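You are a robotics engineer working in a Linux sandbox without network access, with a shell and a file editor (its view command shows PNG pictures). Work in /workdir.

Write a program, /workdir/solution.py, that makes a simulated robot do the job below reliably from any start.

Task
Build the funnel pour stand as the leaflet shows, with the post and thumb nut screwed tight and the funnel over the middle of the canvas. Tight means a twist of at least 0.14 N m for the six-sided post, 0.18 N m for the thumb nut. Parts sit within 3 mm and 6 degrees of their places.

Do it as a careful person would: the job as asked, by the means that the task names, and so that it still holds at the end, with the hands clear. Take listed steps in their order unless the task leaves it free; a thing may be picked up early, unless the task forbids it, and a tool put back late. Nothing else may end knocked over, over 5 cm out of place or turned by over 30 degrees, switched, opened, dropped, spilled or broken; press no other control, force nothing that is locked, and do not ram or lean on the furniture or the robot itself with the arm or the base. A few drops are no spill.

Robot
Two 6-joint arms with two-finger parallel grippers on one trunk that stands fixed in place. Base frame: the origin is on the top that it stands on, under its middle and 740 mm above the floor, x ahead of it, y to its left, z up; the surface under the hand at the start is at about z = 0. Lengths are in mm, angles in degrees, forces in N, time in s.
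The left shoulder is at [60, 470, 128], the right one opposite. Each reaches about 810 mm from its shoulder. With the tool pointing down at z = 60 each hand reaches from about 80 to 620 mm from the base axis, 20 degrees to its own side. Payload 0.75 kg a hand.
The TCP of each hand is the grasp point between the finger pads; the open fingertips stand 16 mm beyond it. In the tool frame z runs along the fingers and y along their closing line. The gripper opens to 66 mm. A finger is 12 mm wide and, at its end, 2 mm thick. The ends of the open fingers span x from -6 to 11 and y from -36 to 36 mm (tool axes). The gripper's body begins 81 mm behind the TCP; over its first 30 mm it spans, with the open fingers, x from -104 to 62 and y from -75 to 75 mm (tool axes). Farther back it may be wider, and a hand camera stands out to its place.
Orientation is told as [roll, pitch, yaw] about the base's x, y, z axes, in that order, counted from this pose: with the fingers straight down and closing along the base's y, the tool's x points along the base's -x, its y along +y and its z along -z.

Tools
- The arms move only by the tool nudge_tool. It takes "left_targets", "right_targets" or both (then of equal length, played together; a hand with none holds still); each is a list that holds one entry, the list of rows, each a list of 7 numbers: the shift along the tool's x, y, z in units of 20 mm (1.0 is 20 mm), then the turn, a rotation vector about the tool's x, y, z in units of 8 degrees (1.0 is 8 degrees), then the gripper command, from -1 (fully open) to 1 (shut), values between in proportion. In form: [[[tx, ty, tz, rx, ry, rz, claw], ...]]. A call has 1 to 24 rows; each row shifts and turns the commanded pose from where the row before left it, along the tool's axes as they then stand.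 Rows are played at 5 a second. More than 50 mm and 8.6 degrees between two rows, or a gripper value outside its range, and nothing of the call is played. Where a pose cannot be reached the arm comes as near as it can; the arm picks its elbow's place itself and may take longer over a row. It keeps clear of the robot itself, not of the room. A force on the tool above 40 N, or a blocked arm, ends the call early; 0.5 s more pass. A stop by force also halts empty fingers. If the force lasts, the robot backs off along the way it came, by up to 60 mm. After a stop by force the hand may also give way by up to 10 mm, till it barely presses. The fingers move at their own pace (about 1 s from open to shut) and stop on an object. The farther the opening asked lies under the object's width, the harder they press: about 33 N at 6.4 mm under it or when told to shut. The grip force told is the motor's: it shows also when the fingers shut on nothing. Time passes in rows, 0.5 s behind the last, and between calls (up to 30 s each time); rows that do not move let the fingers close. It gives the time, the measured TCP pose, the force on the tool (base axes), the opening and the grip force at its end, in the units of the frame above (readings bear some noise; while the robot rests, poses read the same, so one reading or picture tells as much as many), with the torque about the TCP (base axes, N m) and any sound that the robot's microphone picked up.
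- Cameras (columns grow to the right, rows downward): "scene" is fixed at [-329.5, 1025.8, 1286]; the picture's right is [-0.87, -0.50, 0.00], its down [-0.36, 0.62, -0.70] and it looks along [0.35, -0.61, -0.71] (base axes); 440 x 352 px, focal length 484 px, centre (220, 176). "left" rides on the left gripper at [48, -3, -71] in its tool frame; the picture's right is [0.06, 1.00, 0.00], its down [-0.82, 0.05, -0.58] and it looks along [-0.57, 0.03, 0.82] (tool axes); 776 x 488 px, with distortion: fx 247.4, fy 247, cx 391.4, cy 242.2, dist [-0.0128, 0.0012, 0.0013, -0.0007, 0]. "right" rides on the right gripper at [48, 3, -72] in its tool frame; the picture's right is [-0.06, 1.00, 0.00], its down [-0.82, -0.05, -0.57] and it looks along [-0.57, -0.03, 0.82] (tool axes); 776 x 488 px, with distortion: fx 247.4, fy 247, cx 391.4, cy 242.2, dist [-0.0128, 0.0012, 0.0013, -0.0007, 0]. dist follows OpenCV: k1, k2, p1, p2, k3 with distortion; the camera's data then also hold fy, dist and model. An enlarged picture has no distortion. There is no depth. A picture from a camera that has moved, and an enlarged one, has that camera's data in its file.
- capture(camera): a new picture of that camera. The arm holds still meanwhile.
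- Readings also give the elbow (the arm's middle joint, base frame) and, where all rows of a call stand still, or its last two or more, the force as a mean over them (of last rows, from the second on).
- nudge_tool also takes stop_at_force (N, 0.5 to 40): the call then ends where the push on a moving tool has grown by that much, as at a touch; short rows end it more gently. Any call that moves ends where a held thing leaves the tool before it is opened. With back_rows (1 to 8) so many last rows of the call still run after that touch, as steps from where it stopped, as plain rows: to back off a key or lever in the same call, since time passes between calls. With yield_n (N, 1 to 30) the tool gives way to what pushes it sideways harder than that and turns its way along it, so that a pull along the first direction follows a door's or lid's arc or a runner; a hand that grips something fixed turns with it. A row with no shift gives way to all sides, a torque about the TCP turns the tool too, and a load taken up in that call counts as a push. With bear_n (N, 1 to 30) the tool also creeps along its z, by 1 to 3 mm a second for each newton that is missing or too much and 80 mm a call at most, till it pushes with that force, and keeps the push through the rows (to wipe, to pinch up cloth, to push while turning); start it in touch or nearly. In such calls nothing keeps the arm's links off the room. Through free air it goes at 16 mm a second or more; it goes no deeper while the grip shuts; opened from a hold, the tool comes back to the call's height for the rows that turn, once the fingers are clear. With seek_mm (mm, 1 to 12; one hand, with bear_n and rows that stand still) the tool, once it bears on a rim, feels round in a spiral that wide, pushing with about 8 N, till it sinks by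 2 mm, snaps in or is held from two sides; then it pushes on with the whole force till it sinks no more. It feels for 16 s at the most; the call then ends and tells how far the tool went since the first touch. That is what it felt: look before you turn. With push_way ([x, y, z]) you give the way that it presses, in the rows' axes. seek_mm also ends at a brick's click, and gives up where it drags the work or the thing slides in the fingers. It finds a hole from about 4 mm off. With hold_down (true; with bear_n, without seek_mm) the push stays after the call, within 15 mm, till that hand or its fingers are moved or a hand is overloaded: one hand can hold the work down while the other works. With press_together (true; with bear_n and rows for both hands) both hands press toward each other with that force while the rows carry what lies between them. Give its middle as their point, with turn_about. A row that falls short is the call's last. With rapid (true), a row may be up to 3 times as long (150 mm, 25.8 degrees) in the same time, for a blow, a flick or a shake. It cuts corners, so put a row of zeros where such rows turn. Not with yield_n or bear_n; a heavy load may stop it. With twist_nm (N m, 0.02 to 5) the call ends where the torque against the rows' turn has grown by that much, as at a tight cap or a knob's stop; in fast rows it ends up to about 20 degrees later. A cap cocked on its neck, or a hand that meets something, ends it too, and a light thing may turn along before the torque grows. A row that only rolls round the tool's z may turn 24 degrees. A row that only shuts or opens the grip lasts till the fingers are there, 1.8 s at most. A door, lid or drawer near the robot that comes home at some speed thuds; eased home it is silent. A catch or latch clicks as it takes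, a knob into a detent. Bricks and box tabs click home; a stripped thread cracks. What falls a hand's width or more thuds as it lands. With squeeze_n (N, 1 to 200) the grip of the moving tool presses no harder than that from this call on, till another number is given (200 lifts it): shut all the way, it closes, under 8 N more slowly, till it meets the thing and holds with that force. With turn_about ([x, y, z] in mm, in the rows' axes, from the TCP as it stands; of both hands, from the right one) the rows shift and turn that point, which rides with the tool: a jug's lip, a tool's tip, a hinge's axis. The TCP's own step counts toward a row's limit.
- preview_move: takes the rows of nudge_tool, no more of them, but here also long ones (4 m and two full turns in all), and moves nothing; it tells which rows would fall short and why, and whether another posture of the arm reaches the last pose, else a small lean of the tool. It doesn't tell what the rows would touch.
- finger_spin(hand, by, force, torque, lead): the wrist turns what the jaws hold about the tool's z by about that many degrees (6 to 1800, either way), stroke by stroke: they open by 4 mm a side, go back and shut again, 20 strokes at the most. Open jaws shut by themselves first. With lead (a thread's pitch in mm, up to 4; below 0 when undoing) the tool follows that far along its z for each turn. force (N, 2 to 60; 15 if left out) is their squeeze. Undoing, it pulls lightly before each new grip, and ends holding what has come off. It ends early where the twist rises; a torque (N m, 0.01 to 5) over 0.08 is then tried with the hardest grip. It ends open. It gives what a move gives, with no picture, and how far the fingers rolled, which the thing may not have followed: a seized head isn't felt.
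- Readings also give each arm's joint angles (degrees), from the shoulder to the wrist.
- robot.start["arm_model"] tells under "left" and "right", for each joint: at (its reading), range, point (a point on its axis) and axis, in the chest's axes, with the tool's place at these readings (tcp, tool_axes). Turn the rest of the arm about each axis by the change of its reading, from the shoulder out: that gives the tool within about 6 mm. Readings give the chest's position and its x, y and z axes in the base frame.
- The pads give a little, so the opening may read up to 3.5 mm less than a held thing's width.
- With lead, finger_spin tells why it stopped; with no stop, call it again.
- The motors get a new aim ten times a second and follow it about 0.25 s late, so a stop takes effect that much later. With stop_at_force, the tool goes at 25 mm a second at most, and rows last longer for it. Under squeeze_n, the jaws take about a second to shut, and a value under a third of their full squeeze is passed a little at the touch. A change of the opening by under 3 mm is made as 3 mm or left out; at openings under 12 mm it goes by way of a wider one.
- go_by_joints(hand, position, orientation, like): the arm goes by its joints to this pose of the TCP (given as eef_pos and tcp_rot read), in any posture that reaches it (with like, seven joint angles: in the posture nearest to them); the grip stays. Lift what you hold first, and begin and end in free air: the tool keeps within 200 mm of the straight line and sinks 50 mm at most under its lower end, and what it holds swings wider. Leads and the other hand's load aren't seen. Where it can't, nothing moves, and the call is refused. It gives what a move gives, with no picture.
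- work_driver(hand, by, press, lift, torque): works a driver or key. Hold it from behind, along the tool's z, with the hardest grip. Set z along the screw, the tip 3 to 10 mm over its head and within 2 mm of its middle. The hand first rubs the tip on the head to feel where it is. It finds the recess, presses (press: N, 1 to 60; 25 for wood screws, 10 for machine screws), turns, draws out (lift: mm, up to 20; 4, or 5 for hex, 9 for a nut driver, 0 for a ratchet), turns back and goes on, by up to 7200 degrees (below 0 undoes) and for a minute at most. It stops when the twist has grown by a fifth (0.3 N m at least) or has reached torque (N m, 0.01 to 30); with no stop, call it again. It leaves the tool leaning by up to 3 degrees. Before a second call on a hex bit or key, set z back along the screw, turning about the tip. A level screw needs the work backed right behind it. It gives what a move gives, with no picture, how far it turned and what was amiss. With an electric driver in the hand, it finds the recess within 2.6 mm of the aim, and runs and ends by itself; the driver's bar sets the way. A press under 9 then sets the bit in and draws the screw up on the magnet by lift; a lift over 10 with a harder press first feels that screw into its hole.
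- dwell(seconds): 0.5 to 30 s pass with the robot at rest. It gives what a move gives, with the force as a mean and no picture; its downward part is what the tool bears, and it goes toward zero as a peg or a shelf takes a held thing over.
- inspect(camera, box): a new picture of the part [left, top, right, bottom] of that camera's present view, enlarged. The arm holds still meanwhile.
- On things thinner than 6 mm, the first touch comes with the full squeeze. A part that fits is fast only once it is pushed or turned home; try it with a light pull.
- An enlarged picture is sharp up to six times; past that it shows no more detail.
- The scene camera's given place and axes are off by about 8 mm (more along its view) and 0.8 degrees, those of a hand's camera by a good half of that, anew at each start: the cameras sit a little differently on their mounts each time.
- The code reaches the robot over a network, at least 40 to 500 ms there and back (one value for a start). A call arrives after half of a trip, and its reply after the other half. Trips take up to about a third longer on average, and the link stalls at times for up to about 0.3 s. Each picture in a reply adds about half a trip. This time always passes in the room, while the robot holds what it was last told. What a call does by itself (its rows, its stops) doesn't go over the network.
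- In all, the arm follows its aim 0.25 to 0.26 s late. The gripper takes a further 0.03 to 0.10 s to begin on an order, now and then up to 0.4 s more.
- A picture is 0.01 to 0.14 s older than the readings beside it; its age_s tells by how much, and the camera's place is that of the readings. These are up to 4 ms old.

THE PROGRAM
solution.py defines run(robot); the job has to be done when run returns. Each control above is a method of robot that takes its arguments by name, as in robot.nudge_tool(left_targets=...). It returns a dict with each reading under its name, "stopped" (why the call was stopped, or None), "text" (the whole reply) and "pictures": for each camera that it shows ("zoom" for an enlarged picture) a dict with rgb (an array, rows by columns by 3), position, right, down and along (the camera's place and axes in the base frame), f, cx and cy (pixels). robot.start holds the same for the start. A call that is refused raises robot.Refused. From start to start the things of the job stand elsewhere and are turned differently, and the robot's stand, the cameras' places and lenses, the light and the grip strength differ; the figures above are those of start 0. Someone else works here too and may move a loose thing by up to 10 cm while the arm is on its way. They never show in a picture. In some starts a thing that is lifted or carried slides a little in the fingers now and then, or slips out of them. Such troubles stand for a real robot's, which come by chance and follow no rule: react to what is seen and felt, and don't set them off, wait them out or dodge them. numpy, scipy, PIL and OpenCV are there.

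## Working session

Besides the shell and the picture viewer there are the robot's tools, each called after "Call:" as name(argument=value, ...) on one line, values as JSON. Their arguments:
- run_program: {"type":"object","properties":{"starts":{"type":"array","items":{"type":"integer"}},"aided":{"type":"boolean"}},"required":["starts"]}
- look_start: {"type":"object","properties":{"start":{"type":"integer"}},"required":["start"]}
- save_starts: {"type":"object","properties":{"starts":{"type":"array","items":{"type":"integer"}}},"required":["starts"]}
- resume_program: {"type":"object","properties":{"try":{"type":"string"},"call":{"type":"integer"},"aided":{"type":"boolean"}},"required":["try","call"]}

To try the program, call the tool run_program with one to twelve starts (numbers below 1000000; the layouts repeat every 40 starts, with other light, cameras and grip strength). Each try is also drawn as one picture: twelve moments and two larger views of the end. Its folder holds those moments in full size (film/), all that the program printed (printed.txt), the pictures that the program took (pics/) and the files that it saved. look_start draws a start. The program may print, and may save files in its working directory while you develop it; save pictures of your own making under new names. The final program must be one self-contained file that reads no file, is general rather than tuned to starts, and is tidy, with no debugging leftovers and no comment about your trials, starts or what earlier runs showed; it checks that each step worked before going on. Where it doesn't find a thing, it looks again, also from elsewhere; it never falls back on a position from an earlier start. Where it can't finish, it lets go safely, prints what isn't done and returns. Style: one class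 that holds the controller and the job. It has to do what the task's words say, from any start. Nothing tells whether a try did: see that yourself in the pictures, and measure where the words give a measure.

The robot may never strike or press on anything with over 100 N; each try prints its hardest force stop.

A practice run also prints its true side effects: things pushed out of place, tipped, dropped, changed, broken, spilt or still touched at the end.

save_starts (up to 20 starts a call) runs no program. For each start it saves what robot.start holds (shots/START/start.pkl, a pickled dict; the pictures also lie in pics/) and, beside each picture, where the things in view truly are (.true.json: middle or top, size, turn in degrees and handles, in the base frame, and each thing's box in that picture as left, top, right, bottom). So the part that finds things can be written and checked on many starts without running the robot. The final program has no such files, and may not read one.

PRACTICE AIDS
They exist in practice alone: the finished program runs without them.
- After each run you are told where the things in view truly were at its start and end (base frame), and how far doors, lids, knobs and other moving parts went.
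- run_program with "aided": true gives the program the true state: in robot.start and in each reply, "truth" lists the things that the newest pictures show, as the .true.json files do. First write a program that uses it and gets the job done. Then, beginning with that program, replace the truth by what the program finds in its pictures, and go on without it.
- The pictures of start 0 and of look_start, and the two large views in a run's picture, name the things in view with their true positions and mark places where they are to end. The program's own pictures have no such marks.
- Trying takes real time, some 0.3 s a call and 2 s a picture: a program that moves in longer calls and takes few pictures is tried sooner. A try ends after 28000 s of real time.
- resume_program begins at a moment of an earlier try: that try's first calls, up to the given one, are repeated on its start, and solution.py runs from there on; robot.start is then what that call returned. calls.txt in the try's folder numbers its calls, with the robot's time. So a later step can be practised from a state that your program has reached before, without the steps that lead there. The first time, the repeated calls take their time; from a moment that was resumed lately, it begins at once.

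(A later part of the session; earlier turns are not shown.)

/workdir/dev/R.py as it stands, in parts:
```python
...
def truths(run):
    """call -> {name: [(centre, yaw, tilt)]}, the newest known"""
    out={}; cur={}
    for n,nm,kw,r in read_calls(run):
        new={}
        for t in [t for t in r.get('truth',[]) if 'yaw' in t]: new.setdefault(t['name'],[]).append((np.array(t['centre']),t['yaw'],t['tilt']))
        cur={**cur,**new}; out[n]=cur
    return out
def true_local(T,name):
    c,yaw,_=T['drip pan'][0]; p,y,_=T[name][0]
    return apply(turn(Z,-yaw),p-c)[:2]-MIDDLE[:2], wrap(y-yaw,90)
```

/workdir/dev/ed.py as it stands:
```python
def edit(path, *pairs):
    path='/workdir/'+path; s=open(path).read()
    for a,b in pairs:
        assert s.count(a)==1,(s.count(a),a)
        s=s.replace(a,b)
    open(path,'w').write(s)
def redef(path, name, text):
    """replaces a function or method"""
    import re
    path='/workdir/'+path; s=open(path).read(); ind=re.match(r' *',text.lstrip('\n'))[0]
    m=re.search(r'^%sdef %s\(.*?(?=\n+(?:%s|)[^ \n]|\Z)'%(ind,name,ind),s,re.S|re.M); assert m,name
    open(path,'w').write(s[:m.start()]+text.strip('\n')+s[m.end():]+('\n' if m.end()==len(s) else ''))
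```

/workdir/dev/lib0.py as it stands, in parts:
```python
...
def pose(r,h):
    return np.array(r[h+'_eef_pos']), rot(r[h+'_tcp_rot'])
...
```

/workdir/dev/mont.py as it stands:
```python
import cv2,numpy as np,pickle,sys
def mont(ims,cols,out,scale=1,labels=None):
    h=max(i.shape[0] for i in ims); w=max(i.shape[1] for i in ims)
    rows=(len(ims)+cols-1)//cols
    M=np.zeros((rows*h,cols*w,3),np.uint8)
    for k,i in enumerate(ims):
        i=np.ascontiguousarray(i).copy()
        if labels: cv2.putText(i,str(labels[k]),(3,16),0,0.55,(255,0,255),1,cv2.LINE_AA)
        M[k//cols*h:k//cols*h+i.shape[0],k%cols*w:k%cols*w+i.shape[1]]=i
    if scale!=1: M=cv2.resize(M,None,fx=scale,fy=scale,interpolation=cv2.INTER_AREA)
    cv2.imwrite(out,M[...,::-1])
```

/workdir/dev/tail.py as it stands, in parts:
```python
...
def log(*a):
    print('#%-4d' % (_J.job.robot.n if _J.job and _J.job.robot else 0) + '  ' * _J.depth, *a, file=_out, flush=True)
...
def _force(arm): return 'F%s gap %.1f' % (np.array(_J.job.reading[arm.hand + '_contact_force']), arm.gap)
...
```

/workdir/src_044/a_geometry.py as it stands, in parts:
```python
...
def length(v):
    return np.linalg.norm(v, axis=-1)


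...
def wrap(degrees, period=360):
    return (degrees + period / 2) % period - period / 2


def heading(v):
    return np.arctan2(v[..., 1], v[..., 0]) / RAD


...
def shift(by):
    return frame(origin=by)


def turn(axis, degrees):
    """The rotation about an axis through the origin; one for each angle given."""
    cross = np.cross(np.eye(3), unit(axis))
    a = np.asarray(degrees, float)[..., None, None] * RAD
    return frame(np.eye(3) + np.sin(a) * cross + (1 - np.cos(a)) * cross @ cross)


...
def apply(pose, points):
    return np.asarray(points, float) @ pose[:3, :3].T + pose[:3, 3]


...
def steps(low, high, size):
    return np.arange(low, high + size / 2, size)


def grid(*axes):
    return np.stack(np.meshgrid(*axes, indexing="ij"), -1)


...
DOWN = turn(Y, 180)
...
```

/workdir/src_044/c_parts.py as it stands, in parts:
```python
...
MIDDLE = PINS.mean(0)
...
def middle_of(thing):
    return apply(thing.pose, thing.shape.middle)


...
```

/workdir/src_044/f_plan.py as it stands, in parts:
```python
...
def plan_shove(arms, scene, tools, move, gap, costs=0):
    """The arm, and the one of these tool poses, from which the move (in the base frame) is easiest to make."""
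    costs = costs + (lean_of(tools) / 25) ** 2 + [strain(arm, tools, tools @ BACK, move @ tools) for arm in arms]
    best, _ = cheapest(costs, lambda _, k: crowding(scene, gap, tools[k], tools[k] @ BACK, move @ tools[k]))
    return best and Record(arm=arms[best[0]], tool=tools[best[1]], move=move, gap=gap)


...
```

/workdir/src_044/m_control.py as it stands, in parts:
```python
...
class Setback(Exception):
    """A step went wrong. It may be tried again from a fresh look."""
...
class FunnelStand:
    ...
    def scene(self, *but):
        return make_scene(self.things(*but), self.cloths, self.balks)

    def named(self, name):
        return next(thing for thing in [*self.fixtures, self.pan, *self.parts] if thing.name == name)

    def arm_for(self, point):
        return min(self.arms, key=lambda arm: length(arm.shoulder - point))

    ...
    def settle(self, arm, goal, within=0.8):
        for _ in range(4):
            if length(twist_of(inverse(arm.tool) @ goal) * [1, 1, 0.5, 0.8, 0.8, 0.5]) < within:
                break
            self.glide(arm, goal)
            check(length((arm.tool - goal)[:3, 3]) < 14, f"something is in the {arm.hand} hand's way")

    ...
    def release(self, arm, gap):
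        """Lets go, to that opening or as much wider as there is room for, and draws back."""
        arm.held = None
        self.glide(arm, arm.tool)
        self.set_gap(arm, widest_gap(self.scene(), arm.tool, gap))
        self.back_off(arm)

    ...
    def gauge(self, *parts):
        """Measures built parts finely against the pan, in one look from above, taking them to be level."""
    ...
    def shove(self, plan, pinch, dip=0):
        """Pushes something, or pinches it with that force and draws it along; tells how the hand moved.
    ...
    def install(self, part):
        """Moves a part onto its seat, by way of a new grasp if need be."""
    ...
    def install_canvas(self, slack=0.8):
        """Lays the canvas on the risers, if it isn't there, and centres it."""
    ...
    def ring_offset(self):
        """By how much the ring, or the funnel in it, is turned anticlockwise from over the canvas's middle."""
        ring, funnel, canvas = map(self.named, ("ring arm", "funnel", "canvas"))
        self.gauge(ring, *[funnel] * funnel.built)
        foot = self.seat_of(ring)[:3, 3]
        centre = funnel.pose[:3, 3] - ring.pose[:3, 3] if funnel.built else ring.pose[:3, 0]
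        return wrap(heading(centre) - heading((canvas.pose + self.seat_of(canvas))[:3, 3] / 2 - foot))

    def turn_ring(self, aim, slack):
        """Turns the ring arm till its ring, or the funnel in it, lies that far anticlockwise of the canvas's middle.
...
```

```bash
cd /workdir; cat dev/tail.py; cat dev/ed.py; cat dev/lg; cat dev/t24.py; grep -n "STEP" runs/043_start120/out.txt | tail -5; grep -n "STEP 15" runs/043_start*/out.txt
```

```text
# ================================================================ development harness
import pickle, time, sys, os, traceback, glob, resource
np.set_printoptions(precision=1, suppress=True, linewidth=200)
_out = open(os.environ.get('OUT', 'out.txt'), 'a')
_J = Record(job=None, depth=0)
def log(*a):
    print('#%-4d' % (_J.job.robot.n if _J.job and _J.job.robot else 0) + '  ' * _J.depth, *a, file=_out, flush=True)
def _strip(rep, n):
    rep = dict(rep); pics = rep.get('pictures') or {}
    if n:
        for v in pics.values(): os.makedirs('p', exist_ok=True); cv2.imwrite('p/%d.png' % n, v['rgb'])
    rep['pictures'] = {k: {**v, 'rgb': None} for k, v in pics.items()}; return rep
SNAPPED = ['track_pan', 'measure_grip', 'detect', 'confirm', 'pick', 'shove', 'insert', 'tighten', 'move_canvas', 'travel']
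def read_calls(run):
    f = open(glob.glob('/workdir/runs/%s/calls.pkl' % run)[0], 'rb')
    try:
        while 1: yield pickle.load(f)
    except (EOFError, pickle.UnpicklingError): pass
class Halt(BaseException): pass
class Recorder:
    def __init__(s, robot):
        s.r = robot; s.n = 0; s.Refused = robot.Refused; s.start = robot.start
        s.f = open('calls.pkl', 'wb'); pickle.dump((0, 'start', {}, _strip(s.start, 0)), s.f)
    def __getattr__(s, name):
        def call(**kw):
            s.n += 1
            try: rep = getattr(s.r, name)(**kw)
            except s.r.Refused as e:
                log('REFUSED', name, e); s.n -= REFUSED_UNCOUNTED; raise
            pickle.dump((s.n, name, kw, _strip(rep, s.n if name in ('capture', 'inspect') else 0)), s.f); s.f.flush()
            if rep.get('stopped'): log('STOP', rep['stopped'][:90], *[l[-24:] for l in rep['text'].splitlines() if 'first touch' in l])
            if 'sound' in rep.get('text', '').lower(): log('SOUND', [l for l in rep['text'].splitlines() if 'sound' in l.lower()])
            return rep
        return call
REFUSED_UNCOUNTED = 0
def _pose(T): return '%s t%.0f h%.0f' % (T[:3, 3], angle(T[:3, 2], Z), heading(T[:3, 0]))
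def _tool(T): return '%s lean %.0f>%.0f' % (T[:3, 3], lean_of(T), heading(T[:3, 2]))
def _show(x):
    if isinstance(x, Record): return getattr(x, 'hand', None) or getattr(x, 'name', '')
    return '%.1f' % x if isinstance(x, (int, float)) else ''
def _force(arm): return 'F%s gap %.1f' % (np.array(_J.job.reading[arm.hand + '_contact_force']), arm.gap)
def _wrap(name, after=None, enter=True):
    owner = FunnelStand if hasattr(FunnelStand, name) else None
    fn = getattr(owner, name) if owner else globals()[name]
    def call(*a, **k):
        b = a[1:] if owner else a; t = time.process_time()
        if enter: log(name, *filter(None, map(_show, b)))
        _J.depth += enter
        try: r = fn(*a, **k)
        finally: _J.depth -= enter
        if after:
            m = after(r, *b, **k); t = time.process_time() - t
            if m: log('=' if enter else name, m, '(%.0fs)' % t if t > 3 and not enter else '')
        return r
    setattr(owner, name, call) if owner else globals().__setitem__(name, call)
_support = support
def support(*a):
    _J.last = _support(*a); return _J.last
_wrap('survey', lambda r: ' | '.join('%s %s' % (t.name, _pose(t.pose)) for t in [_J.job.pan] + _J.job.fixtures[:3]) + ' errors %s' % [a.errors[:6] for a in _J.job.arms])
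for _n in ('place_pan', 'install', 'install_canvas', 'move_canvas', 'tighten', 'search', 'recover', 'set_down', 'insert'): _wrap(_n)
_wrap('find', lambda r, name, *a: '%s %s' % (name, '%s %.2f/%.2f' % (_pose(r.pose), *r.score) if r else None), False)
_wrap('refit', lambda r, *a: setattr(_J, 'refit', r), False)
_wrap('track_pan', lambda r, v: '%s %s %.2f/%.2f' % (r, _pose(_J.job.pan.pose), *_J.refit.score), False)
_wrap('confirm', lambda r, arm, p: '%s %.2f' % (_pose(p.pose), _J.refit.score[0]), False)
_wrap('measure_grip', lambda r, arm, v: 'in tool %s axis %s h%.0f %.2f' % (arm.grip[:3, 3], 100 * arm.grip[:3, 2], heading(arm.grip[:3, 0]), _support(arm.held, v, _J.job.blockers(arm.held))[0]), False)
_wrap('take_hold', lambda r, arm, p, *a: '%s in tool %s h%.0f %s' % (p.name, arm.grip[:3, 3], heading(arm.grip[:3, 0]), _force(arm)), False)
_wrap('plan_move', lambda r, arms, sc, t, seat: r and '%s %.1f pick %s place %s %s' % (r.arm.hand, r.cost, _tool(t.pose @ r.grasp), _tool(r.place), '' if r.seat is seat else 'REST') or 'NONE', False)
_wrap('plan_canvas', lambda r, *a: r and '%.1f pick %s tilt %d place %s tilt %d' % (r.cost, _tool(r.pick[0] @ r.grasp), r.pick[1], _tool(r.place[0] @ r.grasp), r.place[1]) or 'NONE', False)
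_wrap('plan_pan_place', lambda r, *a: _pose(r), False)
_wrap('shove', lambda r, plan, *a: '%s from %s by %s got %s' % (plan.arm.hand, _tool(plan.tool), (plan.move @ plan.tool - plan.tool)[:3, 3], r[:3, 3]))
_wrap('lower', lambda r, arm, goal, mouth: '%s miss %s %s' % (r, arm.tool[:3, 3] - goal[:3, 3], _force(arm)), False)
_wrap('feel_down', lambda r, arm, goal, level: '%s foot %s' % (r, ((arm.tool - goal) @ arm.grip)[:3, 3]), False)
_wrap('track_base', lambda r, p, v: p.seat[0] != 'pan' and '%s %.2f' % (_pose(_J.job.named(p.seat[0]).pose), _J.refit.score[0]), False)
_wrap('on_seat', lambda r, p: '%s %s' % (r, twist_of(inverse(_J.job.seat_of(p)) @ p.pose)[:3]), False)
_wrap('ring_offset', lambda r: '%.2f' % r, False)
_wrap('gauge', lambda r, *ps: ' | '.join('%s %s' % (p.name, twist_of(inverse(_J.job.seat_of(p)) @ p.pose)[[0, 1, 2, 5]]) for p in ps) + ' %.2f' % _J.refit.score[0], False)
_wrap('snug', lambda r, arm: '%s q5 %.0f T %.2f %s' % (r, arm.q[5], -dot(_J.job.reading[arm.hand + '_wrist_torque'], arm.tool[:3, 2]), _force(arm)), False)
_wrap('gone', lambda r, t, *a: r and t.name, False)
_wrap('route', lambda r, arm, sc, goal: r is None and 'NONE %s -> %s' % (_tool(arm.tool), _tool(goal)), False)
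_init = Setback.__init__
Setback.__init__ = lambda s, m: (log('SETBACK', m), _init(s, m))[1]
# ---- snapshots
import io
_IDS = {id(v): (n, k) for n, kind in KINDS.items() for k, v in vars(kind).items() if v is not None}
class _Rgb(np.ndarray): pass
_make_view = make_view
def make_view(picture, arm, reading):
    v = _make_view(picture, arm, reading); v.rgb = v.rgb.view(_Rgb); v.rgb.call = _J.job.robot.n if _J.job else 0; return v
class _P(pickle.Pickler):
    def persistent_id(s, o):
        if id(o) in _IDS: return ('kind', *_IDS[id(o)])
        if isinstance(o, _Rgb) and hasattr(o, 'call'): return ('rgb', o.call)
        if isinstance(o, Recorder): return ('robot',)
class _U(pickle.Unpickler):
    def persistent_load(s, p):
        if p[0] == 'kind': return getattr(KINDS.get(p[1]), p[2], None)
        if p[0] == 'robot': return None
        rgb = cv2.GaussianBlur(cv2.imread('/workdir/runs/%s/p/%d.png' % (s.run, p[1])), (0, 0), 0.7).view(_Rgb); rgb.call = p[1]; return rgb
def snap(label, *args):
    if not _J.job.robot or not _J.job.robot.r: return
    b = io.BytesIO(); state = dict(vars(_J.job)); state['reading'] = {k: v for k, v in state['reading'].items() if k != 'pictures'}
    _P(b).dump((state, args))
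    with open('snaps.pkl', 'ab') as f: pickle.dump((_J.job.robot.n, label, b.getvalue()), f)
def snaps(run):
    f = open('/workdir/runs/%s/snaps.pkl' % run, 'rb')
    try:
        while 1: yield pickle.load(f)
    except (EOFError, pickle.UnpicklingError): pass
def unsnap(run, data):
    u = _U(io.BytesIO(data)); u.run = run; state, args = u.load(); job = FunnelStand.__new__(FunnelStand); vars(job).update(state); return job, args
def _snapping(name):
    fn = getattr(FunnelStand, name)
    def call(s, *a, **k):
        snap(name, a, k); return fn(s, *a, **k)
    setattr(FunnelStand, name, call)
for _n in SNAPPED: _snapping(_n)
_persist = FunnelStand.persist
def _persist2(s, step, *a):
    _J.step += 1
    if _J.step <= _J.skip: return True
    if _J.step > _J.until: return False
    def again():
        _J.tries[_J.step] = _J.tries.get(_J.step, 0) + 1
        if _J.tries[_J.step] > _J.most: raise Halt()
        log('STEP', _J.step); snap('step', _J.step); return step()
    return _persist(s, again, *a)
FunnelStand.persist = _persist2
_J.step, _J.skip, _J.until, _J.tries, _J.most = 0, 0, 99, {}, 5
RESUME = None
_J.hook = lambda job: None
def run(robot):
    rec = Recorder(robot); _J.job = None if RESUME else FunnelStand(rec)
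    if RESUME:
        _J.job, (step,) = unsnap(RESUME[0], [d for n, label, d in snaps(RESUME[0]) if (n, label) == (RESUME[1], 'step')][-1])
        _J.job.robot, rec.n, _J.skip = rec, RESUME[1], step - 1
    try: _J.hook(_J.job); _J.job.build()
    except Halt: log('HALT'); print('halted in step', _J.step)
    except Exception as e: log(traceback.format_exc()); print('CRASH', repr(e))
    log('END t=%.0f cpu=%.0f mem=%d' % (_J.job.reading['t'], time.process_time(), resource.getrusage(resource.RUSAGE_SELF).ru_maxrss / 1024))
def edit(path, *pairs):
    path='/workdir/'+path; s=open(path).read()
    for a,b in pairs:
        assert s.count(a)==1,(s.count(a),a)
        s=s.replace(a,b)
    open(path,'w').write(s)
def redef(path, name, text):
    """replaces a function or method"""
    import re
    path='/workdir/'+path; s=open(path).read(); ind=re.match(r' *',text.lstrip('\n'))[0]
    m=re.search(r'^%sdef %s\(.*?(?=\n+(?:%s|)[^ \n]|\Z)'%(ind,name,ind),s,re.S|re.M); assert m,name
    open(path,'w').write(s[:m.start()]+text.strip('\n')+s[m.end():]+('\n' if m.end()==len(s) else ''))
#!/bin/bash
# lg RUN lo hi : filtered log
awk -v lo=${2:-0} -v hi=${3:-99999} '{n=substr($1,2)+0; if(n>=lo&&n<=hi)print}' /workdir/runs/$1/out.txt | cut -c1-${W:-150} | grep -v "${F:-on_seat False\|confirm\|track_pan True\|find riser\|take_hold}"
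"""measured against true places of canvas, ring, funnel, divider in the pan's frame at the last gauge of each aided run"""
from R import *
import glob,os,sys
sol.log=lambda *a:None
rows=[]
for run in sorted(map(os.path.basename,sum((glob.glob('/workdir/runs/'+g) for g in sys.argv[1:]),[]))):
    if 'STEP 16' not in open('/workdir/runs/%s/out.txt'%run).read(): continue
    T=truths(run); t=T[max(T)]; last=None
    steps_=[(n,unsnap(run,d)[1][0]) for n,l,d in snaps(run) if l=='step']; n0=[n for n,s in steps_ if s==15][-1]
    out=[]
    for J,((views,),k) in states(run,'track_pan',n0):
        if len(views)>2: continue
        J.track_pan(views); m=[]
        for name in('funnel','divider'):
            p=J.named(name); lv=shift([*p.pose[:2,3],J.seat_of(p)[2,3]])@turn(Z,heading(p.pose[:3,0]))
            s=refit(make_thing(name,lv),views,J.blockers(p),(1.5,1.5,0.5,0.1,0.1,1.5),7)
            m.append(np.r_[(apply(inverse(J.pan.pose),s.pose[:3,3])-MIDDLE)[:2],s.score[0]])
        out.append((J.n,m))
    n,m=out[-1]; tf,td=(true_local(T[n],k)[0] for k in('pouring funnel','funnel divider'))
    print(run,n,'funnel',m[0][:2],'true',tf,'%.2f'%m[0][2],'divider',m[1][:2],'true',td,'%.2f'%m[1][2],flush=True)
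    rows.append(np.r_[m[0][:2],tf,m[1][:2],td,true_local(t,'small canvas')[0],true_local(t,'ring arm')[0]-[0,45],true_local(t,'six-sided post')[0]-[0,105]])
r=np.array(rows); np.set_printoptions(precision=2)
print('mean',r.mean(0)); print('sd',r.std(0))
for a in(0,4): e=r[:,a:a+2]-r[:,a+2:a+4]; print('error',e.mean(0),e.std(0))
175:#665  STEP 12
179:#669  STEP 13
195:#720  STEP 14
211:#777  STEP 15
222:#796  STEP 16
runs/043_start116/out.txt:229:#847  STEP 15
runs/043_start120/out.txt:211:#777  STEP 15
runs/043_start123/out.txt:245:#917  STEP 15
runs/043_start138/out.txt:218:#829  STEP 15
runs/043_start144/out.txt:278:#1051 STEP 15
runs/043_start145/out.txt:226:#854  STEP 15
```

```bash
cd /workdir; cat src/a_geometry.py | sed -n 1,227p
```

```text
"""Builds the funnel pour stand with two arms, guided by the hand cameras.

The arms first learn their own errors from the outlines of the two boards and the pan. Each part is then found by
fitting its shape to the pictures, grasped, measured in the fingers, put on and looked at again. A step that goes
wrong raises a Setback and is tried anew from a fresh look.

Lengths are in mm, angles in degrees, forces in N. A pose is a 4 x 4 matrix.
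"""
from functools import cache
from types import SimpleNamespace as Record

import cv2
import numpy as np
from scipy import ndimage
from scipy.spatial import ConvexHull, cKDTree
from scipy.spatial.transform import Rotation

X, Y, Z = np.eye(3)
STAR = np.r_[np.eye(3), -np.eye(3)]
RAD = np.pi / 180


# ---------------------------------------------------------------- rigid motions

def length(v):
    return np.linalg.norm(v, axis=-1)


def unit(v):
    v = np.asarray(v, float)
    return v / np.maximum(length(v), 1e-12)[..., None]


def dot(a, b):
    return np.einsum("...i,...i->...", a, b)


def angle(a, b):
    return np.arccos(np.clip(dot(unit(a), unit(b)), -1, 1)) / RAD


def wrap(degrees, period=360):
    return (degrees + period / 2) % period - period / 2


def heading(v):
    return np.arctan2(v[..., 1], v[..., 0]) / RAD


def ramp(value, low, high):
    return np.clip((value - low) / (high - low), 0, 1)


def band(value, rises, risen, falls, fallen):
    return ramp(value, rises, risen) * ramp(value, fallen, falls)


def frame(axes=np.eye(3), origin=(0, 0, 0)):
    axes, origin = np.asarray(axes, float), np.asarray(origin, float)
    pose = np.zeros(np.broadcast_shapes(axes.shape[:-2], origin.shape[:-1]) + (4, 4))
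    pose[..., :3, :3], pose[..., :3, 3], pose[..., 3, 3] = axes, origin, 1
    return pose


def shift(by):
    return frame(origin=by)


def turn(axis, degrees):
    """The rotation about an axis through the origin; one for each angle given."""
    cross = np.cross(np.eye(3), unit(axis))
    a = np.asarray(degrees, float)[..., None, None] * RAD
    return frame(np.eye(3) + np.sin(a) * cross + (1 - np.cos(a)) * cross @ cross)


def turn_about(point, axis, degrees):
    return shift(point) @ turn(axis, degrees) @ shift(-np.asarray(point))


def swing(a, b):
    """The least rotation that takes direction a to direction b."""
    return turn(np.cross(a, b), angle(a, b))


def motion(twist):
    """The pose given by a shift and a rotation vector."""
    return shift(twist[:3]) @ turn(twist[3:], length(twist[3:]))


def twist_of(pose):
    return np.r_[pose[:3, 3], Rotation.from_matrix(pose[:3, :3]).as_rotvec(degrees=True)]


def inverse(pose):
    axes = np.swapaxes(pose[..., :3, :3], -1, -2)
    return frame(axes, -(axes @ pose[..., :3, 3:])[..., 0])


def apply(pose, points):
    return np.asarray(points, float) @ pose[:3, :3].T + pose[:3, 3]


def between(a, b, share):
    """The pose that lies the given share of the way from a to b."""
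    return a @ motion(twist_of(inverse(a) @ b) * share)


def twists(pose):
    """Columns: what unit shifts along, and turns about, the pose's axes are in the base frame."""
    axes, origin = pose[:3, :3], pose[:3, 3]
    return np.block([[axes, np.cross(origin, axes.T).T * RAD], [np.zeros((3, 3)), axes * RAD]])


def steps(low, high, size):
    return np.arange(low, high + size / 2, size)


def grid(*axes):
    return np.stack(np.meshgrid(*axes, indexing="ij"), -1)


# ---------------------------------------------------------------- arms

DOWN = turn(Y, 180)
JOINTS = [0, 1, 3, 4, 5, 6]
ERROR_SPREAD = np.repeat([2.5, 2.5, 5, 0.3, 1.5, 0.5], 3) + 7 * (np.arange(18) == 14)


def read_pose(reply, hand):
    axes = Rotation.from_euler("xyz", reply[hand + "_tcp_rot"], degrees=True).as_matrix()
    return frame(axes, reply[hand + "_eef_pos"]) @ DOWN


def camera_pose(picture):
    axes = np.array([picture["right"], picture["down"], picture["along"]]).T
    return frame(Rotation.from_matrix(axes).as_matrix(), picture["position"])


def camera_lens(picture):
    return Record(size=np.array(picture["rgb"].shape[1::-1]), centre=np.array([picture["cx"], picture["cy"]]),
                  focus=np.array([picture["f"], picture.get("fy", picture["f"])]),
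                  dist=picture.get("dist", np.zeros(5)))


def make_arm(start, hand):
    """An arm's measures, its errors (none known yet) and its state."""
    model, picture = start["arm_model"][hand], start["pictures"][hand]
    _, shoulder, elbow, _, wrist, _ = np.array(model["point"])[JOINTS]
    tcp, upper = np.array(model["tcp"]), elbow - shoulder
    sense = np.array([1, 1, 1, 1, 1, 1] if model["axis"][0][2] > 0 else [-1, 1, 1, -1, 1, -1])
    arm = Record(
        hand=hand, side=np.sign(shoulder[1]), shoulder=shoulder + start["chest position"],
        links=length(np.array([upper, wrist - elbow, tcp - wrist])),
        crank=np.arctan2(length(upper[:2]), upper[2]) / RAD - model["at"][1],
        limits=np.sort(np.array(model["range"])[JOINTS] * sense[:, None]),
        told_mount=inverse(read_pose(start, hand)) @ camera_pose(picture), lens=camera_lens(picture),
        tint=np.zeros(3), play=np.zeros(6), claw=-1.0, parked=False, held=None, grip=None, width=0, source=None)
    set_errors(arm, np.zeros(18))
    return arm


def set_errors(arm, errors):
    """Six joint offsets, the twist of the arm's foot and the twist of its camera on the mount."""
    arm.errors, arm.offsets = errors, errors[:6]
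    arm.base = shift(arm.shoulder) @ motion(errors[6:12]) @ shift(-arm.shoulder)
    arm.mount = arm.told_mount @ motion(errors[12:])


def link_poses(arm, q):
    """The frames of the six joints and of the tool, for the angles q."""
    q = np.moveaxis(np.asarray(q, float), -1, 0)
    waist = shift(arm.shoulder) @ turn(Z, q[0])
    upper = waist @ turn(Y, q[1] + arm.crank)
    fore = upper @ shift(arm.links[0] * Z) @ turn(Y, q[2] - arm.crank)
    roll = fore @ shift(arm.links[1] * Z) @ turn(Z, q[3])
    wrist = roll @ turn(Y, q[4])
    flange = wrist @ turn(Z, q[5])
    return waist, upper, fore, roll, wrist, flange, flange @ shift(arm.links[2] * Z)


def told_tool(arm, q):
    return link_poses(arm, q)[-1]


def told_joints(arm, pose):
    """The joint angles at which the tool reads the given pose or poses."""
    upper, fore, hand = arm.links
    wrist = pose[..., :3, 3] - hand * pose[..., :3, 2] - arm.shoulder
    span = length(wrist)
    bend = np.arccos(np.clip((span ** 2 - upper ** 2 - fore ** 2) / (2 * upper * fore), -1, 1))
    lean = (np.arctan2(length(wrist[..., :2]), wrist[..., 2])
            - np.arctan2(fore * np.sin(bend), upper + fore * np.cos(bend)))
    rest = turn(Y, -(lean + bend) / RAD) @ turn(Z, -heading(wrist)) @ pose
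    return np.stack([heading(wrist), lean / RAD - arm.crank, bend / RAD + arm.crank, heading(rest[..., :3, 2]),
                     angle(rest[..., :3, 2], Z), heading(rest[..., 2, :3] * [-1, 1, 1])], -1)


def true_tool(arm, q):
    return arm.base @ told_tool(arm, q + arm.offsets)


def joints_for(arm, pose):
    """The joint readings at which the tool truly stands at the given pose or poses."""
    return told_joints(arm, inverse(arm.base) @ pose) - arm.offsets


def joint_slack(arm, q):
    """How far each joint's aim leads it for the arm's weight, and at most for its friction."""
    load = length(link_poses(arm, q)[3][..., :2, 3] - arm.shoulder[:2])[..., None] / 480
    return (load * [0, -1.1, 0, 0, 0, 0] + [0, 0, -0.45, 0, 0, 0],
            load * [0, 0.75, 0, 0, 0, 0] + [0.12, 0, 0.26, 0.1, 0.18, 0.15])


def leeway(arm, q):
    """Degrees left before a joint's limit, the stretched elbow or the straight wrist."""
    bend = np.minimum(q[..., 2], q[..., 2] + arm.offsets[2]) - arm.crank
    ends = np.minimum(q - arm.limits[:, 0], arm.limits[:, 1] - q).min(-1)
    return np.minimum(ends, np.minimum(bend - 15, q[..., 4] - 10))


def tool_pose(point, yaw=0, lean=0, toward=0):
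    """The tool turned by yaw from its home, then leant so that its tips point toward a heading."""
    return shift(point) @ turn(turn(Z, toward)[:3, 1], -lean) @ turn(Z, yaw) @ DOWN


def park_pose(arm):
    return tool_pose((200, arm.side * 350, 260))
```

```bash
cd /workdir/dev; python3 - <<'E'
from ed import *
redef('src/m_control.py','look_over','''
    def look_over(self):
        """A last check of what can shift, and the mending of it. The divider has some play in the funnel."""
        divider = self.named("divider")
        self.install_canvas(1.6)
        for slack in steps(2, 3, 0.2):
            self.turn_ring(0, 1)
            self.install(divider)
            self.gauge(divider)
            way = (apply(self.pan.pose, MIDDLE) - divider.pose[:3, 3]) * [1, 1, 0]
            if length(way) < slack:
                return
            plan = plan_knob_shift(self.arms, self.scene(divider), divider.pose, way)
            self.shove(plan, 15)
            self.release(plan.arm, plan.gap)
        raise Setback("the divider won't come to its place")
''')
open('/workdir/src/f_plan.py','a').write('''

def plan_knob_shift(arms, scene, pose, way):
    """A pinch on the divider's knob for shifting it that way, best closing along the way."""
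    spin, lean = grid(steps(0, 345, 15), steps(-30, 30, 15)).reshape(-1, 2).T
    tools = shift(pose[:3, 3] + 36 * Z) @ turn(Z, heading(way) + 90 + spin) @ turn(Y, lean) @ DOWN @ shift(-8 * Z)
    return plan_shove(arms, scene, tools, shift(way), 26, (wrap(spin, 180) / 30) ** 2)
''')
E
cat > hknob.py <<'E'
def _look_over(self):
    divider = self.named("divider")
    for k in range(6):
        log('ring', '%.2f' % self.ring_offset())
        self.install(divider)
        self.gauge(divider)
        way = (apply(self.pan.pose, MIDDLE) - divider.pose[:3, 3]) * [1, 1, 0]
        log('WAY', way @ self.pan.pose[:3, :3])
        if k == 5: break
        if length(way) < 1.2: way = way + 1.8 * turn(Z, 130 * k + 20)[:3, 0]; log('SPOIL')
        plan = plan_knob_shift(self.arms, self.scene(divider), divider.pose, way)
        self.shove(plan, 15)
        log(_force(plan.arm))
        self.release(plan.arm, plan.gap)
FunnelStand.look_over = _look_over
E
cat R.py; cat t23.py; python3 mk.py 043_start120 777 hknob.py
```

```text
"""from R import *; J,(a,k)=state('028_start3',200,'track_pan') -> job state and arguments at that snapshot; sol.* holds the program"""
import os,sys,types,linecache,build
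os.environ.setdefault('OUT','/dev/stdout'); os.environ['OMP_NUM_THREADS']=os.environ['OPENBLAS_NUM_THREADS']='1'
text=build.source()+open('/workdir/dev/tail.py').read(); sol=types.ModuleType('sol'); sys.modules['sol']=sol
linecache.cache['/workdir/dev/_sol.py']=(len(text),None,text.splitlines(True),'/workdir/dev/_sol.py'); exec(compile(text,'/workdir/dev/_sol.py','exec'),sol.__dict__)
globals().update({k:v for k,v in sol.__dict__.items() if not k.startswith('__')})
from mont import mont
sol.log=lambda *a:print('  ',*a)
def states(run,label,lo=0,hi=99999):
    for n,l,d in snaps(run):
        if l==label and lo<=n<=hi:
            J,a=unsnap(run,d); J.n=n; vars(J).setdefault("balks",[]); sol._J.job=J; sol._J.depth=0; yield J,a
def state(run,n,label): return next(states(run,label,n))
def draw(v,things,blockers=(),gamma=1,W=500):
    s=min(W/v.rgb.shape[1],W/v.rgb.shape[0]); im=cv2.resize((255*(np.asarray(v.rgb)/255.)**gamma).astype(np.uint8),None,fx=s,fy=s,interpolation=cv2.INTER_AREA if s<1 else cv2.INTER_CUBIC)
    for t in things:
        for u in (outline(v,t,blockers,5/s).pixels+.5)*s-.5: cv2.circle(im,tuple(np.round(u*16).astype(int).tolist()),12,(0,255,0),-1,cv2.LINE_AA,4)
    return im
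def show(ims,cols=3,labels=None): mont(ims,cols,'/workdir/pics/a.png',labels=labels)
def truths(run):
    """call -> {name: [(centre, yaw, tilt)]}, the newest known"""
    out={}; cur={}
    for n,nm,kw,r in read_calls(run):
        new={}
        for t in [t for t in r.get('truth',[]) if 'yaw' in t]: new.setdefault(t['name'],[]).append((np.array(t['centre']),t['yaw'],t['tilt']))
        cur={**cur,**new}; out[n]=cur
    return out
def true_local(T,name):
    c,yaw,_=T['drip pan'][0]; p,y,_=T[name][0]
    return apply(turn(Z,-yaw),p-c)[:2]-MIDDLE[:2], wrap(y-yaw,90)
from R import *
run,lo,hi=sys.argv[1],int(sys.argv[2]),int(sys.argv[3])
for n,nm,kw,r in read_calls(run):
    if lo<=n<=hi and 'truth' in r:
        print(n,' | '.join('%s %s y%s t%s'%(t['name'][:5],np.array(t['centre']),t.get('yaw'),t.get('tilt')) for t in r['truth'] if t['name'] in sys.argv[4:]))
```

Call:
resume_program(try="043_start120", call=777, aided=true)

```text
start 120: the program ran to its end; ended at 1698 s after 173 calls; force stops 0; side effects: none; picture: runs/045_start120/film.png
truly, at the start (base frame, mm): drip pan middle [212.0, 6.0, 11.0], turned -179.0 degrees; canvas riser middle [376.0, 339.0, 21.0], turned 59.0 degrees; canvas riser middle [341.0, 199.0, 21.0], turned -122.0 degrees; canvas riser middle [411.0, 261.0, 21.0], turned -42.0 degrees; canvas riser middle [231.0, 174.0, 21.0], turned -126.0 degrees; small canvas middle [274.0, 267.0, 49.0], turned -90.0 degrees; spacer sleeve middle [428.0, -219.0, 31.0], turned 15.0 degrees; ring arm middle [283.0, -293.0, 16.0], turned 175.0 degrees; pouring funnel middle [411.0, -123.0, 23.0], turned -41.0 degrees; funnel divider middle [273.0, -154.0, 28.0], turned -146.0 degrees; six-sided post middle [405.0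, -335.0, 82.0], turned 90.0 degrees; thumb nut middle [193.0, -189.0, 14.0], turned -64.0 degrees; funnel board middle [315.0, -255.0, 31.0], turned -90.0 degrees; riser board middle [314.0, 267.0, 21.0], turned -90.0 degrees; funnel stand leaflet middle [575.0, -2.0, 133.0], turned -91.0 degrees; red painting t-shirt middle [256.0, -529.0, 35.0], its own corners (two of the hem, then the upper outer ends) [[196.0, -553.0, 1.0], [247.0, -506.0, 1.0], [362.0, -540.0, 1.0], [280.0, -568.0, 1.0]], the middle of its top edge [272.0, -550.0, 77.0], 17% lying open
truly, at the end (base frame, mm): drip pan middle [212.0, 6.0, 11.0], turned -179.0 degrees; canvas riser middle [153.0, -6.0, 23.0], turned -59.0 degrees; canvas riser middle [151.0, 65.0, 23.0], turned 0.0 degrees; canvas riser middle [272.0, -4.0, 23.0], turned 143.0 degrees; small canvas middle [211.0, 31.0, 46.0], turned 2.0 degrees; spacer sleeve middle [214.0, -74.0, 101.0], turned -61.0 degrees; ring arm middle [212.0, -14.0, 136.0], turned -179.0 degrees; pouring funnel middle [211.0, 32.0, 121.0], turned -59.0 degrees; funnel divider middle [210.0, 31.0, 159.0], turned 89.0 degrees; six-sided post middle [214.0, -74.0, 84.0], turned 151.0 degrees; thumb nut middle [214.0, -74.0, 154.0], turned -20.0 degrees; riser board middle [315.0, 266.0, 21.0], turned -89.0 degrees; red painting t-shirt middle [256.0, -529.0, 35.0], its own corners (two of the hem, then the upper outer ends) [[196.0, -553.0, 1.0], [247.0, -506.0, 1.0], [362.0, -540.0, 1.0], [280.0, -568.0, 1.0]], the middle of its top edge [272.0, -550.0, 77.0], 17% lying open; funnel board middle [313.0, -256.0, 31.0], turned -91.0 degrees; yellow towel middle [285.0, 536.0, 22.0], its own corners [[229.0, 580.0, 1.0], [191.0, 496.0, 28.0], [217.0,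 469.0, 1.0], [425.0, 474.0, 3.0]], 28% lying open
The stand is built.
```

```bash
cd /workdir/dev; cat > t25.py <<'E'
"""t25.py RUN: the log's WAY lines beside the true places"""
from R import *
run=sys.argv[1]; T=truths(run)
for l in open('/workdir/runs/%s/out.txt'%run):
    if any(k in l for k in('WAY','SPOIL','= left from','= right from','gap','SETB','STOP','ring ')) and 'gauge' not in l and 'find' not in l:
        n=int(l[1:].split()[0]); extra=''
        if 'WAY' in l:
            t=T[max(k for k in T if k<=n)]; d,f,r=(true_local(t,k) for k in('funnel divider','pouring funnel','ring arm'))
            extra='  TRUE div %s %.1f deg tilt %s funnel %s ring %.1f nut %.1f'%(d[0],d[1],t['funnel divider'][0][2],f[0],r[1],t['thumb nut'][0][1])
        print(l.rstrip()[:130],extra)
E
python3 t25.py 045_start120
```

```text
#783  ring 0.43 
#796  WAY [ 0.8 -1.7  0. ]   TRUE div [-0.4  2. ] 0.0 deg tilt 0 funnel [0.6 2. ] ring 0.0 nut -20.0
#805  = left from [205.9  29.  183.2] lean 0>28 by [-0.9  1.7  0. ] got [-1.6  1.5  0. ] 
#805  F[  6.2 -16.7   3.8] gap 12.9 
#813  ring 0.54 
#826  WAY [-0.5 -0.   0. ]   TRUE div [ 0.6 -0. ] 0.0 deg tilt 0 funnel [0.6 1. ] ring 0.0 nut -20.0
#826  SPOIL 
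#838  = right from [202.9  29.  182.7] lean 15>48 by [-1.1  1.   0. ] got [-2.4 -1.   0. ] 
#838  F[ 5.6 17.8  2.5] gap 12.7 
#845  ring 0.75 
#859  WAY [-3.3 -1.2  0. ]   TRUE div [3.6 0.9] -1.0 deg tilt 0 funnel [ 2.6 -0. ] ring 0.0 nut -20.0
#870  = right from [202.5  27.7 183. ] lean 15>111 by [3.3 1.2 0. ] got [3.  0.3 0. ] 
#870  F[ 6.8 16.9  5.5] gap 12.4 
#877  ring -0.06 
#890  WAY [ 0.8 -0.1  0. ]   TRUE div [-0.4  0. ] -1.0 deg tilt 0 funnel [ 0.6 -0. ] ring 0.0 nut -20.0
#890  SPOIL 
#897  = left from [205.6  30.7 183.2] lean 0>1 by [0.4 1.5 0. ] got [-0.3  1.7 -0. ] 
#897  F[ 0.3 -0.8 -0.4] gap 12.7 
#905  ring 0.52 
#918  WAY [ 0.4  2.5 -0. ]   TRUE div [-0.5 -2. ] -1.0 deg tilt 0 funnel [ 0.5 -1. ] ring 0.0 nut -20.0
#927  = left from [205.2  33.2 183. ] lean 0>172 by [-0.4 -2.5  0. ] got [-1.  -3.8 -0. ] 
#927  F[-3.7 13.8  0. ] gap 12.9 
#936  ring 0.47 
#949  WAY [-1.3 -0.2  0. ]   TRUE div [ 1.6 -0. ] -2.0 deg tilt 0 funnel [ 0.5 -1. ] ring 0.0 nut -20.0
```

```bash
cd /workdir/dev; python3 - <<'E'
from ed import *
edit('src/m_control.py',('plan = plan_knob_shift(self.arms, self.scene(divider), divider.pose, way)','plan = plan_knob_shift(self.arm_for(middle_of(divider)), self.scene(divider), divider.pose, way)'))
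edit('src/f_plan.py',('def plan_knob_shift(arms, scene','def plan_knob_shift(arm, scene'),('return plan_shove(arms, scene, tools, shift(way), 26','return plan_shove([arm], scene, tools, shift(way), 26'))
edit('dev/hknob.py',('plan_knob_shift(self.arms,','plan_knob_shift(self.arm_for(middle_of(divider)),'),('range(6)','range(4)'),('k == 5','k == 3'))
E
python3 mk.py hknob.py
```

```text
(no output)
```

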